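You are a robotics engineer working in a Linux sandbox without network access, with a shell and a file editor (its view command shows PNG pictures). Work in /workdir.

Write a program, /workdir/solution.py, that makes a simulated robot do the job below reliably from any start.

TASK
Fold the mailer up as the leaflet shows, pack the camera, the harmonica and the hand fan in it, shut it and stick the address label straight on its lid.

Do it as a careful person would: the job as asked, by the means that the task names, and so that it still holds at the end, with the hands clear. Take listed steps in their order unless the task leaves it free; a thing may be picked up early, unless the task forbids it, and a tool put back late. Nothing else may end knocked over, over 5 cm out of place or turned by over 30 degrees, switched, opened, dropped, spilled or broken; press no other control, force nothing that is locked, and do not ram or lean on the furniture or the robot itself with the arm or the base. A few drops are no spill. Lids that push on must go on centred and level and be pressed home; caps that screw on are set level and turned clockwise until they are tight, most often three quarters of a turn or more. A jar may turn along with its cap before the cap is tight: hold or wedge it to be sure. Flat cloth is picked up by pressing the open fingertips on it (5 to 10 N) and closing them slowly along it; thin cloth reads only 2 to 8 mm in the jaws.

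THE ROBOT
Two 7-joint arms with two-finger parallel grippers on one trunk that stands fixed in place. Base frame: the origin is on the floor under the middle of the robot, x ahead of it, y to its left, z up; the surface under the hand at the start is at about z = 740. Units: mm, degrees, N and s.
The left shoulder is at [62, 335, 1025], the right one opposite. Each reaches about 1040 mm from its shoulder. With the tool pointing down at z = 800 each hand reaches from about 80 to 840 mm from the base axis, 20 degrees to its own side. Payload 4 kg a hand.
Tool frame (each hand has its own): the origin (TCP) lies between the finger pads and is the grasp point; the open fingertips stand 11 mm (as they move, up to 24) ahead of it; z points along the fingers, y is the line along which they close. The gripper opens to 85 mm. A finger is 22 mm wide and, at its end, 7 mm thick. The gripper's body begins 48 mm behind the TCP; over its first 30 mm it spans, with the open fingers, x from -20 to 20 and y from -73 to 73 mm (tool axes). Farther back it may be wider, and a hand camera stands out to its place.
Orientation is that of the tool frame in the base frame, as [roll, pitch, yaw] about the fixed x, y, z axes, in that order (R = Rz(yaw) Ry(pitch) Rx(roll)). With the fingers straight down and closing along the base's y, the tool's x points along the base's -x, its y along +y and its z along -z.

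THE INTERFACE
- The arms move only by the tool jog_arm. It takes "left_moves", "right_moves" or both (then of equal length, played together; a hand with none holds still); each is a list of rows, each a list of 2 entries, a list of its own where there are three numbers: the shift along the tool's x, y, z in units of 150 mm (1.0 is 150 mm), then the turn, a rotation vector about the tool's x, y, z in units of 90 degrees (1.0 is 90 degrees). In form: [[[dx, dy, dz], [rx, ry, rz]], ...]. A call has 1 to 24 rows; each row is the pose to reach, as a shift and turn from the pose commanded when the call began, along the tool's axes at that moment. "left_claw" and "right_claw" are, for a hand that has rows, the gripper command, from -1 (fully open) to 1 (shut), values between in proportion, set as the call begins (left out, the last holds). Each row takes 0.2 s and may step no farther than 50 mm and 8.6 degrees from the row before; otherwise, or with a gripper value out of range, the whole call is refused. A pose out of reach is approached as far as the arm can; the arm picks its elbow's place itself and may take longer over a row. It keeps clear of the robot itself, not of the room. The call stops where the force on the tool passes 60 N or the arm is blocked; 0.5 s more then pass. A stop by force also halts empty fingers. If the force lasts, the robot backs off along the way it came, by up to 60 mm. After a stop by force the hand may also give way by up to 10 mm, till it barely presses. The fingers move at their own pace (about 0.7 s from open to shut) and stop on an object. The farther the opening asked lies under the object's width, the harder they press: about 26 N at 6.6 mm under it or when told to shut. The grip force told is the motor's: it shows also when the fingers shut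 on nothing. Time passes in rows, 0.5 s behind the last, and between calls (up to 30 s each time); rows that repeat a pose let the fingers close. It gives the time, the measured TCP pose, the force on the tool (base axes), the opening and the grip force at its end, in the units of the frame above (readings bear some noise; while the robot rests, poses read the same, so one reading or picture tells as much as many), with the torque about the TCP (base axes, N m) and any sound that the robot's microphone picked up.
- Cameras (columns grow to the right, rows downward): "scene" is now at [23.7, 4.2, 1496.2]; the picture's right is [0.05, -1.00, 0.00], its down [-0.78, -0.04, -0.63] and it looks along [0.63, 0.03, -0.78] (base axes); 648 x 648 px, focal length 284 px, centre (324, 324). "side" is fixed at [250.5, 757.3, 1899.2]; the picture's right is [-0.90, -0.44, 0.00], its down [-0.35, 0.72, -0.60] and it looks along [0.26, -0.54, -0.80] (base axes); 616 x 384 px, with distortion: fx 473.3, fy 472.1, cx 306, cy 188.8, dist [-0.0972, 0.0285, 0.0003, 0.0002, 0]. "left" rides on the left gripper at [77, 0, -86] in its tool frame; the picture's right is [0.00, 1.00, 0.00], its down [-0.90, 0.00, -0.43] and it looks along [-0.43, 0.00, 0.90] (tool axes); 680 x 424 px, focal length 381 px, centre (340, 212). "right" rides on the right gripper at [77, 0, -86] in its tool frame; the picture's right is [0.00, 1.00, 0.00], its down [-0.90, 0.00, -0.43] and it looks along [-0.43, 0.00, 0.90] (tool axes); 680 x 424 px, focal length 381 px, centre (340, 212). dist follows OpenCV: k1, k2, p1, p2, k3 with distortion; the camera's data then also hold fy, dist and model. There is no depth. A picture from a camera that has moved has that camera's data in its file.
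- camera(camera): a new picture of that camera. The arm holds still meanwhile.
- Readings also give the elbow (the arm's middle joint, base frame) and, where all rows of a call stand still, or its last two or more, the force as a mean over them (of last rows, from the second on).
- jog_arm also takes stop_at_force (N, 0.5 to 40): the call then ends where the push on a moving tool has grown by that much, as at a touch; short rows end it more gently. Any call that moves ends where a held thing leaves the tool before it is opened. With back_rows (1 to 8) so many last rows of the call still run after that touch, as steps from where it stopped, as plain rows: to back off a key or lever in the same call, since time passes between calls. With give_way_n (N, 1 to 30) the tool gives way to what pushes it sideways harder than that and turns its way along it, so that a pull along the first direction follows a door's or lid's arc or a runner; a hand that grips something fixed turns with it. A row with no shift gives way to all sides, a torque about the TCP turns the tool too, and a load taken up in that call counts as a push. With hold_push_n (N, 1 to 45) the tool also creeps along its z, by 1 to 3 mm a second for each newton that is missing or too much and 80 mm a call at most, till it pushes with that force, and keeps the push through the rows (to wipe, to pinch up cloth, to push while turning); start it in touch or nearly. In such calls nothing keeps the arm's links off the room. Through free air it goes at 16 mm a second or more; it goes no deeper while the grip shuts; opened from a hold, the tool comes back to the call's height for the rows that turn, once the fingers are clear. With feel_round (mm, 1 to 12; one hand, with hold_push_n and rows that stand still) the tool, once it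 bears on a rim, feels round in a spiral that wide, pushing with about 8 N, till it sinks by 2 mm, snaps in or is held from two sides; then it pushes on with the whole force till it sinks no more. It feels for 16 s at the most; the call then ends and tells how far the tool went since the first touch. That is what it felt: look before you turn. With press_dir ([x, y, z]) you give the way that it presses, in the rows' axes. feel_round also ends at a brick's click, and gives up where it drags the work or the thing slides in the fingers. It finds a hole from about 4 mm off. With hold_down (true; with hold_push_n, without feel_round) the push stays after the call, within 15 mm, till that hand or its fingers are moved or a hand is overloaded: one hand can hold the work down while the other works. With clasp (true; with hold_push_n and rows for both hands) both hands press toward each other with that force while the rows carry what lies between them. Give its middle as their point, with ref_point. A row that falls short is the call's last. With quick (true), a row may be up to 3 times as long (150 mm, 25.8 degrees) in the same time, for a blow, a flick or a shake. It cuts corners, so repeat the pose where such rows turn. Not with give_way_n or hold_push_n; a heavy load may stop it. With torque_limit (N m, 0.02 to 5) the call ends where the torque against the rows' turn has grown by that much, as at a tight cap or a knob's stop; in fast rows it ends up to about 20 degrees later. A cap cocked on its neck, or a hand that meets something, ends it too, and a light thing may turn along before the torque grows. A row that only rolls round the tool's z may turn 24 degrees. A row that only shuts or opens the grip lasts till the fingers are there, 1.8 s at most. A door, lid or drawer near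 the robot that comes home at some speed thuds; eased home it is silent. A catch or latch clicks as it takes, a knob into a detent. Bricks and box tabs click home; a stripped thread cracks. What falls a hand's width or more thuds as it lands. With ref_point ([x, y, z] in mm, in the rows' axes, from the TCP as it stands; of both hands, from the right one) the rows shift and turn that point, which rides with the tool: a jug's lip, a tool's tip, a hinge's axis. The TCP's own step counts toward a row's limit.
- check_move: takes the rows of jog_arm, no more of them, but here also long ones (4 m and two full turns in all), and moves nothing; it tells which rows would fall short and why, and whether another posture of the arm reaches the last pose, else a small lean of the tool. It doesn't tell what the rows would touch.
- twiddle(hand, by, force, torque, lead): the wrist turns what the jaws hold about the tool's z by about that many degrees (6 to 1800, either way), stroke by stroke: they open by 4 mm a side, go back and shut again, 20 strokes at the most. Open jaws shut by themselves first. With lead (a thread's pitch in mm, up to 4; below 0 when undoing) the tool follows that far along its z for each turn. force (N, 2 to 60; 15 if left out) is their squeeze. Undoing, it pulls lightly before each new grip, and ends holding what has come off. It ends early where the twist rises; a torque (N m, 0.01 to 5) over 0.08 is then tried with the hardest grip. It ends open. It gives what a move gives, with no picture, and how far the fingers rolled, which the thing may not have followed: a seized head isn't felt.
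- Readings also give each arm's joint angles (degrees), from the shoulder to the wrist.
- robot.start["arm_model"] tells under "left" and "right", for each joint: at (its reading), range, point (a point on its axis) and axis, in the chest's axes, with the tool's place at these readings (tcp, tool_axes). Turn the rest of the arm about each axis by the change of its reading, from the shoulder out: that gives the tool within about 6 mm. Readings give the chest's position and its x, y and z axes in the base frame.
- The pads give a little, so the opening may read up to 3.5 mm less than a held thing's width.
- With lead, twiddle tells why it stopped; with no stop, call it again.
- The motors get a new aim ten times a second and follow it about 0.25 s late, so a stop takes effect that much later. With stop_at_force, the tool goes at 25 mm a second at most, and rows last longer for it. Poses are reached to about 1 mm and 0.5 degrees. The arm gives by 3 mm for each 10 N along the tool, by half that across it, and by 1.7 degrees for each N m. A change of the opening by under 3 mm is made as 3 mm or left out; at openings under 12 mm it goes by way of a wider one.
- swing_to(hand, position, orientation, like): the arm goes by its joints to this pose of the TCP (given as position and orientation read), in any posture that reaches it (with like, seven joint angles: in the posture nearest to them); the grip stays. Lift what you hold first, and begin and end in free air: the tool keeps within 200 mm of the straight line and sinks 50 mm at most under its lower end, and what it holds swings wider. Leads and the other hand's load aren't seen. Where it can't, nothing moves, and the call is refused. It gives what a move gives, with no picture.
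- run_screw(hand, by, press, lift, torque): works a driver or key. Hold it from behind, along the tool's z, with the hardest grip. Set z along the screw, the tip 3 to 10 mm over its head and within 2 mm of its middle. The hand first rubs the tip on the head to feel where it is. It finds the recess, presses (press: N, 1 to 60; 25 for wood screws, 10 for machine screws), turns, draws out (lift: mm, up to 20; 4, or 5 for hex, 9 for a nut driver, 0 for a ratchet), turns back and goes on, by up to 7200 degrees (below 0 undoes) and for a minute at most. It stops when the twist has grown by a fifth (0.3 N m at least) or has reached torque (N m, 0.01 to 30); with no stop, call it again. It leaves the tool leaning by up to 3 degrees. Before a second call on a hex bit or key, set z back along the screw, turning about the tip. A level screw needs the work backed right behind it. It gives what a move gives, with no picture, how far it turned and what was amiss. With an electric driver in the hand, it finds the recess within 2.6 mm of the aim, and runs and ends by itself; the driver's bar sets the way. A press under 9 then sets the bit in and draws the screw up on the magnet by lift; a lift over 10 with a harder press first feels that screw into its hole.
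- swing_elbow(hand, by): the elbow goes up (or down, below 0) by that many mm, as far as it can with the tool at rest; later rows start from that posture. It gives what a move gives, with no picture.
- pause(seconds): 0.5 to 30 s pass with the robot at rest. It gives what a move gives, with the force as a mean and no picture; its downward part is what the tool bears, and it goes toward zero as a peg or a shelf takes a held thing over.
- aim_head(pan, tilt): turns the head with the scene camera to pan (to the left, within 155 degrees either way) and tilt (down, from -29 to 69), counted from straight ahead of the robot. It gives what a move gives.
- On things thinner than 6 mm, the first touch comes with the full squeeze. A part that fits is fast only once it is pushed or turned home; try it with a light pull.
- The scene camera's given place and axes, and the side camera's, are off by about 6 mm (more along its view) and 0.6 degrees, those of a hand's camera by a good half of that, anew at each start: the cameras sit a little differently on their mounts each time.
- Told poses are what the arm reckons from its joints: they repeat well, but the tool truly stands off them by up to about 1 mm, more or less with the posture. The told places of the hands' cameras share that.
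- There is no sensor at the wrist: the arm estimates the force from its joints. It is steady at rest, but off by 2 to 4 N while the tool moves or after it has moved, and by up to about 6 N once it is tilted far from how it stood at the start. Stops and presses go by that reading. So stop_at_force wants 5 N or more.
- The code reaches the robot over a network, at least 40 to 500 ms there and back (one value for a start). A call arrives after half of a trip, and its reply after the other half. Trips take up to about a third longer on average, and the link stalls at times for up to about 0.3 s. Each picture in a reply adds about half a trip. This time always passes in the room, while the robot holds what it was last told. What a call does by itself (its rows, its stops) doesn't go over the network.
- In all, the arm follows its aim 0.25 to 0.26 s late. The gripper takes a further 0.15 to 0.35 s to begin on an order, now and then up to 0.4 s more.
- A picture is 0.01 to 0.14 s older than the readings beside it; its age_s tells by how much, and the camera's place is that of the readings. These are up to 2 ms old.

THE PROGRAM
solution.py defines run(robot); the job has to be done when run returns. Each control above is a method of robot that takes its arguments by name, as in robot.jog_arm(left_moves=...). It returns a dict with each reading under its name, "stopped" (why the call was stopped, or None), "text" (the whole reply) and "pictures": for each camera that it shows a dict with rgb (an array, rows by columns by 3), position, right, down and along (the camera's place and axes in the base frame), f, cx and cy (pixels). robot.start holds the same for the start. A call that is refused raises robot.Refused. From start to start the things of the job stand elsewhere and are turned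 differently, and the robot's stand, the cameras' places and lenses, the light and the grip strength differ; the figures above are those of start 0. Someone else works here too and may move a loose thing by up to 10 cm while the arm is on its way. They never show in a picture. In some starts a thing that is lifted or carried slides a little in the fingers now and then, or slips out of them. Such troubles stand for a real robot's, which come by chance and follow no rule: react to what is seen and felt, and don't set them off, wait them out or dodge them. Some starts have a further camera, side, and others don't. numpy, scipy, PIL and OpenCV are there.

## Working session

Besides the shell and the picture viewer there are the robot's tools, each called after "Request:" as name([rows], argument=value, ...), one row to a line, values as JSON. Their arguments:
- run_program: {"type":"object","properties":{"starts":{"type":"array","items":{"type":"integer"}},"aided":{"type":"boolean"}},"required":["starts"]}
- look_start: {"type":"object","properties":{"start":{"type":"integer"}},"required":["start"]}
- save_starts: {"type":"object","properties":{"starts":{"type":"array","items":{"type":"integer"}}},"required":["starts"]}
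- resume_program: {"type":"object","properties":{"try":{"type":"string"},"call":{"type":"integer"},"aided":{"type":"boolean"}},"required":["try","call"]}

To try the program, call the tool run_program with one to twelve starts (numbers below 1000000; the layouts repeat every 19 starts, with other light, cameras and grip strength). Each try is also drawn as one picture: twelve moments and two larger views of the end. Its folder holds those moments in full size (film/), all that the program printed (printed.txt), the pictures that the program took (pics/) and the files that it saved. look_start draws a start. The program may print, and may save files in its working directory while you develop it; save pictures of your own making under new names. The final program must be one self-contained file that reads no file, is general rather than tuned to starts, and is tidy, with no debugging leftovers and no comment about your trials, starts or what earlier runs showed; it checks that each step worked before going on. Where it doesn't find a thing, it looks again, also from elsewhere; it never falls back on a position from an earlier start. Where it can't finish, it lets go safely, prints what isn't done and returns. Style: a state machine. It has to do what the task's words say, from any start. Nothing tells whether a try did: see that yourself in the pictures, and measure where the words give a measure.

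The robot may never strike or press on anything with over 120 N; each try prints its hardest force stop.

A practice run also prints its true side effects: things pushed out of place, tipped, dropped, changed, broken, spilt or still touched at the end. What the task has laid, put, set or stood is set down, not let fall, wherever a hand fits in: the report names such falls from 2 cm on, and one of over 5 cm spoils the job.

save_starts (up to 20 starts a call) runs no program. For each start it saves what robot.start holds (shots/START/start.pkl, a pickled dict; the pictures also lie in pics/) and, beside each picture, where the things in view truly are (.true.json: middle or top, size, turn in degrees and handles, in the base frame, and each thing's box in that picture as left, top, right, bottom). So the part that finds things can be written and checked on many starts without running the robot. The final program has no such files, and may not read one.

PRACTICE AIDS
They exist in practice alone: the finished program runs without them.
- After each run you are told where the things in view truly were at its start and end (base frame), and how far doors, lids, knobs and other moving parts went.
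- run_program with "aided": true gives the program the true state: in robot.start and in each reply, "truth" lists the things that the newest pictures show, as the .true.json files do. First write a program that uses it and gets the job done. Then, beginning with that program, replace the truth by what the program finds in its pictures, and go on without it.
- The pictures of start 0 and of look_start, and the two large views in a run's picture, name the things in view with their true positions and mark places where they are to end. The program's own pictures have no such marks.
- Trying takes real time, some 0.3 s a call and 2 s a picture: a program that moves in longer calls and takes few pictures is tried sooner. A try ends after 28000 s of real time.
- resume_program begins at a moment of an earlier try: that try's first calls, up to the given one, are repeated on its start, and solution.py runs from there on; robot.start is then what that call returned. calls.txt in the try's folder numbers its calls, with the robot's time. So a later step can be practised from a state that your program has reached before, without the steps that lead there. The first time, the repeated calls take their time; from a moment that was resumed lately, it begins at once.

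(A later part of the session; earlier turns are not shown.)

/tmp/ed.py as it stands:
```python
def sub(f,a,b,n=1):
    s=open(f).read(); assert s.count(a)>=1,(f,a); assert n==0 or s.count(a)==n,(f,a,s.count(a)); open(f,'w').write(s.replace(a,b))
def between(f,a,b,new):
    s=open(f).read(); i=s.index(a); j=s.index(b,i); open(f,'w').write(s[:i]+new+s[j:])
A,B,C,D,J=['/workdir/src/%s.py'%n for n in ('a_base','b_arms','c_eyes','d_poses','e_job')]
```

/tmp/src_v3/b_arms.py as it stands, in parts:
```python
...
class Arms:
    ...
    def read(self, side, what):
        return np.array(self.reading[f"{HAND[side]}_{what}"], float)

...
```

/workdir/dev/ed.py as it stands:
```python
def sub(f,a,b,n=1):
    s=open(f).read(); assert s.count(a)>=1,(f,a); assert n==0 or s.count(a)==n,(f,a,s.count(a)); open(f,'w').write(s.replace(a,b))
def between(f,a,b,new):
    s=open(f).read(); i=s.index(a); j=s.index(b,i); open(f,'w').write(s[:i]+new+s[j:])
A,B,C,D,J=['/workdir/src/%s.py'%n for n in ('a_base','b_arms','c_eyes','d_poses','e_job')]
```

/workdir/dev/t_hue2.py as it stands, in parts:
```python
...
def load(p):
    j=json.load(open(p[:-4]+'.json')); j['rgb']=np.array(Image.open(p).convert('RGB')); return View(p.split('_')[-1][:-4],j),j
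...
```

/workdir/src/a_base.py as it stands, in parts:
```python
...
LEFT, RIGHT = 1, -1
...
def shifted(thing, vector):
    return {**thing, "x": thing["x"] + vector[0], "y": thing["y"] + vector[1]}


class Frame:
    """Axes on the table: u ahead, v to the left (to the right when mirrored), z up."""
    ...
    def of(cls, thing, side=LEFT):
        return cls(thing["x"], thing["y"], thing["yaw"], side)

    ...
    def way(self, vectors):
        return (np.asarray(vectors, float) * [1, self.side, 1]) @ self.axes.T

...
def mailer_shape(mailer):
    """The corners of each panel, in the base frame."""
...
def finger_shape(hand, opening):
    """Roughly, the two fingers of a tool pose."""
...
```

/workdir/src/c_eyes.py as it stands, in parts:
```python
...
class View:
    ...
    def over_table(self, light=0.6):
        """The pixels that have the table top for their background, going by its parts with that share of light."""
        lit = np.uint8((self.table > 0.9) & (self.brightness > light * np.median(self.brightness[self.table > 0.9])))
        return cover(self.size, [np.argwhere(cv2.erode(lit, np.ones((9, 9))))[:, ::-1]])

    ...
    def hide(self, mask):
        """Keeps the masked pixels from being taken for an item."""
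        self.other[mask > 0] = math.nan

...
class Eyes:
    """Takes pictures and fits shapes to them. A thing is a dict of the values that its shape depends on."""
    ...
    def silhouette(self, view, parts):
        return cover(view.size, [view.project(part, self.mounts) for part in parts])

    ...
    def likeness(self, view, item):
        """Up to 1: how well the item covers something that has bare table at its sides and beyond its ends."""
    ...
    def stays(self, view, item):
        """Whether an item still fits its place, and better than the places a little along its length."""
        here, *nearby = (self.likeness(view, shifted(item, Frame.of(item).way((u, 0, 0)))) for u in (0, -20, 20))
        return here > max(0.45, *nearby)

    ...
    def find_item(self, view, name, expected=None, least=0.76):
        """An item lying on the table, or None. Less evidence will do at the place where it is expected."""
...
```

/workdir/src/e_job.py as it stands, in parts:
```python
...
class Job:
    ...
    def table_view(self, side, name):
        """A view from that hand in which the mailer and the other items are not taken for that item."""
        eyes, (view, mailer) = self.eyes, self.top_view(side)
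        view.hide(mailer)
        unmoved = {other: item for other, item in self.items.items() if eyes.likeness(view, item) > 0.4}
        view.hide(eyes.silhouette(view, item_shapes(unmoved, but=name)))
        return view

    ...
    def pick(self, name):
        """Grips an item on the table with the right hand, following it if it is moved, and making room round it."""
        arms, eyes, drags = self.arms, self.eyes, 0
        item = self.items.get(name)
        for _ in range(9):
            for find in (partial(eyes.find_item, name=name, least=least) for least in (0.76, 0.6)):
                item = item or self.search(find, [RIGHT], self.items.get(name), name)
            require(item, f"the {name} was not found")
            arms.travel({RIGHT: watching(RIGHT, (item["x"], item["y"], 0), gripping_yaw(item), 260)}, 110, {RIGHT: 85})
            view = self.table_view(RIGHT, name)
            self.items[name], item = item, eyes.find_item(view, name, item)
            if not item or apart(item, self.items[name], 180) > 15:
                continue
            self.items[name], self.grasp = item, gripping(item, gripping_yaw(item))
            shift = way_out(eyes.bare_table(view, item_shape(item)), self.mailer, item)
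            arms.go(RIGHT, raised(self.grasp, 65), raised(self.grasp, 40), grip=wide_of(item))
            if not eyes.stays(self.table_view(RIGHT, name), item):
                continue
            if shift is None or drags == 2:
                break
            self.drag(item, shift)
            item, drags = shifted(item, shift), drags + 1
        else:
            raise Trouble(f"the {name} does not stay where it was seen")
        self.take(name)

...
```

Request:
resume_program(try="138_start2027", call=1275, aided=true)

```text
start 2027: the program ran to its end; ended at 2654 s after 287 calls; force stops 0; side effects: left harmonica was dropped, not set down; harmonica was let fall 9 cm into its place; picture: runs/140_start2027/film.png
truly, at the start (base frame, mm): mailer middle [505.0, -29.0, 741.0], turned -90.0 degrees; camera middle [814.0, -415.0, 750.0], turned 115.0 degrees; mailer inside top [509.0, -29.0, 743.0], turned -90.0 degrees; harmonica middle [621.0, -341.0, 749.0], turned -19.0 degrees; hand fan middle [853.0, -231.0, 748.0], turned -142.0 degrees; address label middle [713.0, 365.0, 815.0], turned -94.0 degrees; mailer left inner wall middle [507.0, 184.0, 741.0], turned to 0.0 degrees (shut 90.0, open 0.0); mailer left wall top middle [506.0, 147.0, 741.0], turned to 0.0 degrees (shut 90.0, open 0.0); mailer left outer wall middle [506.0, 109.0, 741.0], turned to 0.0 degrees (shut 90.0, open 0.0); mailer left back ear middle [603.0, 99.0, 741.0], turned to 0.0 degrees (shut 90.0, open 0.0); mailer left front ear middle [409.0, 100.0, 741.0], turned to -0.0 degrees (shut 90.0, open 0.0); mailer right inner wall middle [504.0, -242.0, 741.0], turned to 0.0 degrees (shut 90.0, open 0.0); mailer right wall top middle [504.0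, -205.0, 741.0], turned to 0.0 degrees (shut 90.0, open 0.0); mailer left lid wing middle [702.0, 87.0, 741.0], turned to 0.0 degrees (shut 90.0, open 0.0); mailer right outer wall middle [505.0, -167.0, 741.0], turned to 0.0 degrees (shut 90.0, open 0.0); mailer back wall middle [604.0, -30.0, 741.0], turned to -0.0 degrees (shut 90.0, open 0.0)
truly, at the end (base frame, mm): mailer middle [485.0, 8.0, 741.0], turned -90.0 degrees; camera middle [489.0, 33.0, 753.0], turned -180.0 degrees; mailer inside top [489.0, 8.0, 743.0], turned -90.0 degrees; harmonica middle [490.0, -28.0, 752.0], turned 0.0 degrees; hand fan middle [503.0, -219.0, 748.0], turned 15.0 degrees; address label middle [713.0, 365.0, 815.0], turned -94.0 degrees; mailer right lid wing middle [560.0, -110.0, 873.0], turned to 5.4 degrees (shut 90.0, open 0.0); mailer left lid wing middle [564.0, 125.0, 872.0], turned to 0.7 degrees (shut 90.0, open 0.0); mailer tuck flap middle [584.0, 7.0, 962.0], turned to -0.7 degrees (shut 90.0, open 0.0); mailer left wall top middle [486.0, 108.0, 811.0], turned to 89.5 degrees (shut 90.0, open 0.0); mailer right wall top middle [484.0, -92.0, 810.0], turned to 90.8 degrees (shut 90.0, open 0.0); mailer left outer wall middle [486.0, 111.0, 776.0], turned to 89.6 degrees (shut 90.0, open 0.0); mailer right outer wall middle [484.0, -96.0, 776.0], turned to 89.6 degrees (shut 90.0, open 0.0); mailer left inner wall middle [486.0, 104.0, 777.0], turned to 89.9 degrees (shut 90.0, open 0.0); mailer lid middle [563.0, 7.0, 871.0], turned to -12.2 degrees (shut 90.0, open 0.0); mailer right inner wall middle [484.0, -88.0, 776.0], turned to 88.6 degrees (shut 90.0, open 0.0)
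truly, parts that move: mailer left inner wall turns from 90 (shut) to 0 (open) degrees: 0 at the start, 0 to 89.9 on the way, 89.9 at the end; mailer left wall top turns from 90 (shut) to 0 (open) degrees: 0 at the start, 0 to 89.5 on the way, 89.5 at the end; mailer left outer wall turns from 90 (shut) to 0 (open) degrees: 0 at the start, 0 to 89.6 on the way, 89.6 at the end; mailer left back ear turns from 90 (shut) to 0 (open) degrees: 0 at the start, 0 to 0 on the way, 0 at the end; mailer left front ear turns from 90 (shut) to 0 (open) degrees: -0 at the start, -0 to -0 on the way, -0 at the end; mailer right inner wall turns from 90 (shut) to 0 (open) degrees: 0 at the start, 0 to 88.6 on the way, 88.6 at the end; mailer right wall top turns from 90 (shut) to 0 (open) degrees: 0 at the start, 0 to 90.8 on the way, 90.8 at the end; mailer left lid wing turns from 90 (shut) to 0 (open) degrees: 0 at the start, 0 to 0.7 on the way, 0.7 at the end
  #1560 [486 8 -0.3] err 1 -0 -0 lid=-13 Rwing=5
  trouble hand fan None #1560 the hand fan does not stay where it was seen | era[3, 25, 13] y0 t0 ica[5, -36, 12] y0 t180 fan[19, -227, 8] y15 t0
FAILS []
```

```bash
cd /workdir; cat $(ls -d runs/140_*)/out.txt | sed 's/era\[.*t[0-9]* fan/fan/; s/ err.*//' | cut -c1-120
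```

```text
pack the hand fan #1275 t2262
    leaning None
    drag [ -23. -168.] 12 by [ 47. -37.]
      -> fan[25, -203, 8] y12 t0
  #1334 [486 8 -0.3]
  trouble hand fan None #1334 the hand fan does not stay where it was seen | fan[25, -204, 8] y12 t0
    leaning None
  #1389 [486 8 -0.3]
  trouble hand fan None #1389 the hand fan does not stay where it was seen | fan[25, -204, 8] y12 t0
    leaning None
  #1444 [486 8 -0.3]
  trouble hand fan None #1444 the hand fan does not stay where it was seen | fan[25, -204, 8] y12 t0
    leaning None
  #1499 [486 8 -0.3]
  trouble hand fan None #1499 the hand fan does not stay where it was seen | fan[25, -204, 8] y12 t0
    leaning None
    drag [  24. -203.] 12 by [ -6. -22.]
      -> fan[18, -227, 8] y15 t0
  #1560 [486 8 -0.3]
  trouble hand fan None #1560 the hand fan does not stay where it was seen | fan[19, -227, 8] y15 t0
```

```bash
cd /workdir; python3 dev/lg.py 140_start2027 1286 1298 "" | cut -c1-70; cat > dev/t_stay.py <<'E'
import sys; sys.argv=['x']
exec(open('/workdir/dev/t_edge.py').read().split("if __name__")[0])
d='/workdir/runs/140_start2027'; c=pickle.load(open('/workdir/runs/138_start2027/ck_1275.pkl','rb'))
e=Eyes(None); e.mounts=c['mounts']; m=c['job']['mailer']; o=[]
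Ls=[x for x in map(json.loads,open(d+'/log.jsonl'))]
cams=[x['n'] for x in Ls if x['control']=='camera']
fs=sorted(glob.glob(d+'/pics/*.png'),key=lambda f:int(os.path.basename(f).split('_')[0])); fs=[f for f in fs if int(os.path.basename(f).split('_')[0])>0]
it=None
for n,f in zip(cams,fs[-len(cams):]):
    if not 1286<n<1294: continue
    r=[x for x in Ls if 'right_position' in x and x['n']<=n][-1]
    hand=(np.array(r['right_position']),Rotation.from_euler('xyz',r['right_orientation'],degrees=True).as_matrix())
    v,j=load(f); v.hide(e.silhouette(v,finger_shape(hand,r['right_grip_width']))); s=e.silhouette(v,mailer_shape(m)); v.hide((v.over_table(0.2)==0)|(s>0))
    it=it or e.find_item(v,'hand fan',{**c['job']['items']['hand fan'],'x':510,'y':-196,'yaw':12})
    print(n,os.path.basename(f),it and '%.0f %.0f %.0f'%(it['x'],it['y'],it['yaw']),it and [round(e.likeness(v,shifted(it,Frame.of(it).way((u,0,0)))),2) for u in (0,-20,20)])
    im=j['rgb'].copy(); im[np.isnan(v.other)]//=2; o.append(im)
Image.fromarray(np.hstack(o[:2])).resize((1020,318)).save('/workdir/v/a.png')
E
python3 dev/t_stay.py
```

```text
1287 jog R(59 -196 132) w84.8 f(2 0 1) M(-1 0 1 0) 
1289 jog R(24 -202 43) w58.0 f(1 2 3) M(-1 0 1 0) 
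1291 jog R(58 -194 133) w84.8 f(2 1 1) M(-1 0 1 0) 
1293 jog R(24 -202 42) w58.0 f(1 3 2) M(-1 0 1 0) 
1295 jog R(58 -195 133) w84.8 f(1 2 -1) M(-1 0 1 0) 
1297 jog R(24 -202 43) w58.0 f(2 1 0) M(-1 0 1 0) 
1288 1362_right.png 509 -195 12 [0.82, -0.01, 0.71]
1290 1364_right.png 509 -195 12 [0.67, -0.24, 0.71]
1292 1366_right.png 509 -195 12 [0.81, 0.0, 0.71]
```

View /workdir/v/a.png

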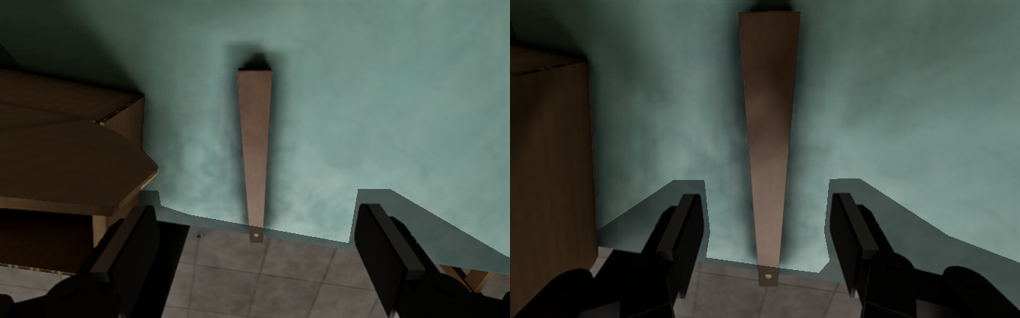

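```bash
cd /workdir; cat > /tmp/e.py <<'E'
exec(open('/workdir/dev/ed.py').read())
sub(J,'arms, eyes, drags = self.arms, self.eyes, 0','arms, eyes, drags, doubts = self.arms, self.eyes, 0, 0')
sub(J,'''            if not eyes.stays(self.table_view(RIGHT, name), item):
                continue
''','''            if doubts < 2 and not eyes.stays(self.table_view(RIGHT, name), item):
                doubts += 1
                continue
''')
E
python3 /tmp/e.py; awk 'length>120' src/*.py; python3 dev/b.py 138_start2027 "pack the hand fan" 1 x=x stop="fold the right wing"
```

```text
resume 138_start2027 call 1275 pack the hand fan
```

Request:
resume_program(try="138_start2027", call=1275, aided=true)

```text
start 2027: the program ran to its end; ended at 2871 s after 361 calls; force stops 0; side effects: left harmonica was dropped, not set down; harmonica was let fall 9 cm into its place; picture: runs/141_start2027/film.png
truly, at the start (base frame, mm): mailer middle [505.0, -29.0, 741.0], turned -90.0 degrees; camera middle [814.0, -415.0, 750.0], turned 115.0 degrees; mailer inside top [509.0, -29.0, 743.0], turned -90.0 degrees; harmonica middle [621.0, -341.0, 749.0], turned -19.0 degrees; hand fan middle [853.0, -231.0, 748.0], turned -142.0 degrees; address label middle [713.0, 365.0, 815.0], turned -94.0 degrees; mailer left inner wall middle [507.0, 184.0, 741.0], turned to 0.0 degrees (shut 90.0, open 0.0); mailer left wall top middle [506.0, 147.0, 741.0], turned to 0.0 degrees (shut 90.0, open 0.0); mailer left outer wall middle [506.0, 109.0, 741.0], turned to 0.0 degrees (shut 90.0, open 0.0); mailer left back ear middle [603.0, 99.0, 741.0], turned to 0.0 degrees (shut 90.0, open 0.0); mailer left front ear middle [409.0, 100.0, 741.0], turned to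 -0.0 degrees (shut 90.0, open 0.0); mailer right inner wall middle [504.0, -242.0, 741.0], turned to 0.0 degrees (shut 90.0, open 0.0); mailer right wall top middle [504.0, -205.0, 741.0], turned to 0.0 degrees (shut 90.0, open 0.0); mailer left lid wing middle [702.0, 87.0, 741.0], turned to 0.0 degrees (shut 90.0, open 0.0); mailer right outer wall middle [505.0, -167.0, 741.0], turned to 0.0 degrees (shut 90.0, open 0.0); mailer back wall middle [604.0, -30.0, 741.0], turned to -0.0 degrees (shut 90.0, open 0.0)
truly, at the end (base frame, mm): mailer middle [485.0, 8.0, 741.0], turned -90.0 degrees; camera middle [489.0, 34.0, 753.0], turned 179.0 degrees; mailer inside top [489.0, 8.0, 743.0], turned -90.0 degrees; harmonica middle [490.0, -28.0, 752.0], turned 0.0 degrees; hand fan middle [477.0, 10.0, 771.0], turned 90.0 degrees; address label middle [713.0, 365.0, 815.0], turned -94.0 degrees; mailer right lid wing middle [560.0, -110.0, 873.0], turned to 4.9 degrees (shut 90.0, open 0.0); mailer left lid wing middle [563.0, 125.0, 872.0], turned to 0.7 degrees (shut 90.0, open 0.0); mailer tuck flap middle [583.0, 7.0, 962.0], turned to -0.7 degrees (shut 90.0, open 0.0); mailer left wall top middle [486.0, 108.0, 811.0], turned to 89.5 degrees (shut 90.0, open 0.0); mailer right wall top middle [484.0, -92.0, 810.0], turned to 90.7 degrees (shut 90.0, open 0.0); mailer left outer wall middle [486.0, 111.0, 776.0], turned to 89.6 degrees (shut 90.0, open 0.0); mailer right outer wall middle [484.0, -96.0, 776.0], turned to 89.6 degrees (shut 90.0, open 0.0); mailer left inner wall middle [486.0, 104.0, 777.0], turned to 89.9 degrees (shut 90.0, open 0.0); mailer right inner wall middle [484.0, -88.0, 776.0], turned to 88.7 degrees (shut 90.0, open 0.0); mailer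 lid middle [563.0, 7.0, 871.0], turned to -12.5 degrees (shut 90.0, open 0.0)
truly, parts that move: mailer left inner wall turns from 90 (shut) to 0 (open) degrees: 0 at the start, 0 to 89.9 on the way, 89.9 at the end; mailer left wall top turns from 90 (shut) to 0 (open) degrees: 0 at the start, 0 to 89.5 on the way, 89.5 at the end; mailer left outer wall turns from 90 (shut) to 0 (open) degrees: 0 at the start, 0 to 89.6 on the way, 89.6 at the end; mailer left back ear turns from 90 (shut) to 0 (open) degrees: 0 at the start, 0 to 0 on the way, 0 at the end; mailer left front ear turns from 90 (shut) to 0 (open) degrees: -0 at the start, -0 to 89.6 on the way, 89.6 at the end; mailer right inner wall turns from 90 (shut) to 0 (open) degrees: 0 at the start, 0 to 88.7 on the way, 88.7 at the end; mailer right wall top turns from 90 (shut) to 0 (open) degrees: 0 at the start, 0 to 90.8 on the way, 90.7 at the end; mailer left lid wing turns from 90 (shut) to 0 (open) degrees: 0 at the start, 0 to 0.7 on the way, 0.7 at the end
  OK hand fan -215 #1634 era[3, 26, 13] y0 t0 ica[5, -36, 12] y0 t180 fan[-9, 2, 31] y-89 t0
fold the right wing #1636 t2868
FAILS []
```

```bash
cd /workdir; cat $(ls -d runs/141_*)/out.txt | sed 's/era\[.*t[0-9]* fan/fan/; s/ err.*//' | cut -c1-120
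```

```text
pack the hand fan #1275 t2262
    leaning None
    drag [ -23. -168.] 12 by [ 47. -37.]
      -> fan[24, -202, 8] y12 t0
  #1310 [486 8 -0.4]
  OK hand fan None #1310 fan[-9, -1, 31] y-89 t0
    leaning None
  #1333 [486 8 -0.4]
  #1357 [486 8 -0.4]
  trouble hand fan -150 #1357 injected | fan[-19, -168, 46] y-87 t29
    leaning ([-16.0, -163.0, 40.0], 0, -30)
  #1389 [486 8 -0.4]
  OK hand fan -150 #1389 fan[-8, 1, 31] y-89 t0
    leaning None
  #1412 [486 8 -0.3]
  #1436 [486 8 -0.4]
  trouble hand fan -135 #1436 injected | fan[-18, -68, 63] y-89 t34
    leaning ([-22.0, -73.0, 61.0], 4, 29)
  #1468 [486 8 -0.4]
  OK hand fan -135 #1468 fan[-9, 1, 31] y-89 t0
    leaning None
  #1491 [486 8 -0.4]
  #1515 [486 8 -0.4]
  trouble hand fan -60 #1515 injected | fan[-16, -39, 59] y-89 t21
    leaning ([-16.0, -32.0, 50.0], 0, 20)
  #1547 [486 8 -0.3]
  OK hand fan -60 #1547 fan[-9, 2, 31] y-89 t0
    leaning None
  #1570 [486 8 -0.4]
  #1594 [486 8 -0.3]
  trouble hand fan -215 #1594 injected | fan[-21, -187, 8] y-89 t0
    leaning None
    drag [ -20. -189.] 93 by [ -0. -66.]
      -> era[3, 26, 13] y0 t0 ica[4, -36, 12] y0 t180
    drag [ -20. -256.] 88 by [20. -1.]
      -> era[3, 26, 13] y0 t0 ica[4, -36, 12] y0 t180
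  #1634 [486 8 -0.3]
  OK hand fan -215 #1634 fan[-9, 2, 31] y-89 t0
fold the right wing #1636 t2868
```

```bash
cd /workdir; python3 dev/b.py final; cp -r src /tmp/src_v4; python3 - <<'E'
import ast,re,builtins
s=open('/workdir/solution.py').read(); t=ast.parse(s)
defs=[n.name for n in ast.walk(t) if isinstance(n,(ast.FunctionDef,ast.ClassDef))]+[x.id for n in t.body if isinstance(n,ast.Assign) for y in n.targets for x in ast.walk(y) if isinstance(x,ast.Name)]
print('unused',[d for d in defs if len(re.findall(r'\b%s\b'%d,s))<2], len(s.splitlines()),'lines; long',sum(len(l)>120 for l in s.splitlines()),'| open/print:',re.findall(r'open\(|print\(|truth|pickle',s))
E
cat dev/check.py | head -30
```

```text
unused ['run'] 1850 lines; long 0 | open/print: ['print(']
"""python3 dev/check.py RUN : packed box (right camera after the last item) and the finished lid of each try"""
import sys,glob,cv2,numpy as np
ims=[]
for d in sorted(d for r in sys.argv[1:] for d in glob.glob(f'/workdir/runs/{r}_*')):
    R=sorted(glob.glob(d+'/pics/*_right.png'),key=lambda f:int(f.split('/')[-1].split('_')[0]))
    L=sorted(glob.glob(d+'/pics/*_left.png'),key=lambda f:int(f.split('/')[-1].split('_')[0]))
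    cut=lambda f:cv2.resize(cv2.imread(f)[30:270,210:470],(238,220))
    a=np.clip((cut(R[-9])/255.)**0.6*255,0,255).astype(np.uint8)
    im=np.hstack([a,cut(R[-1]),cut(L[-1])]); cv2.putText(im,d.split('start')[-1],(4,16),0,.55,(0,255,255),2); ims.append(im)
while len(ims)%2: ims.append(ims[0]*0)
cv2.imwrite('/workdir/v/a.png',np.vstack([np.hstack(ims[i:i+2]) for i in range(0,len(ims),2)]))
```

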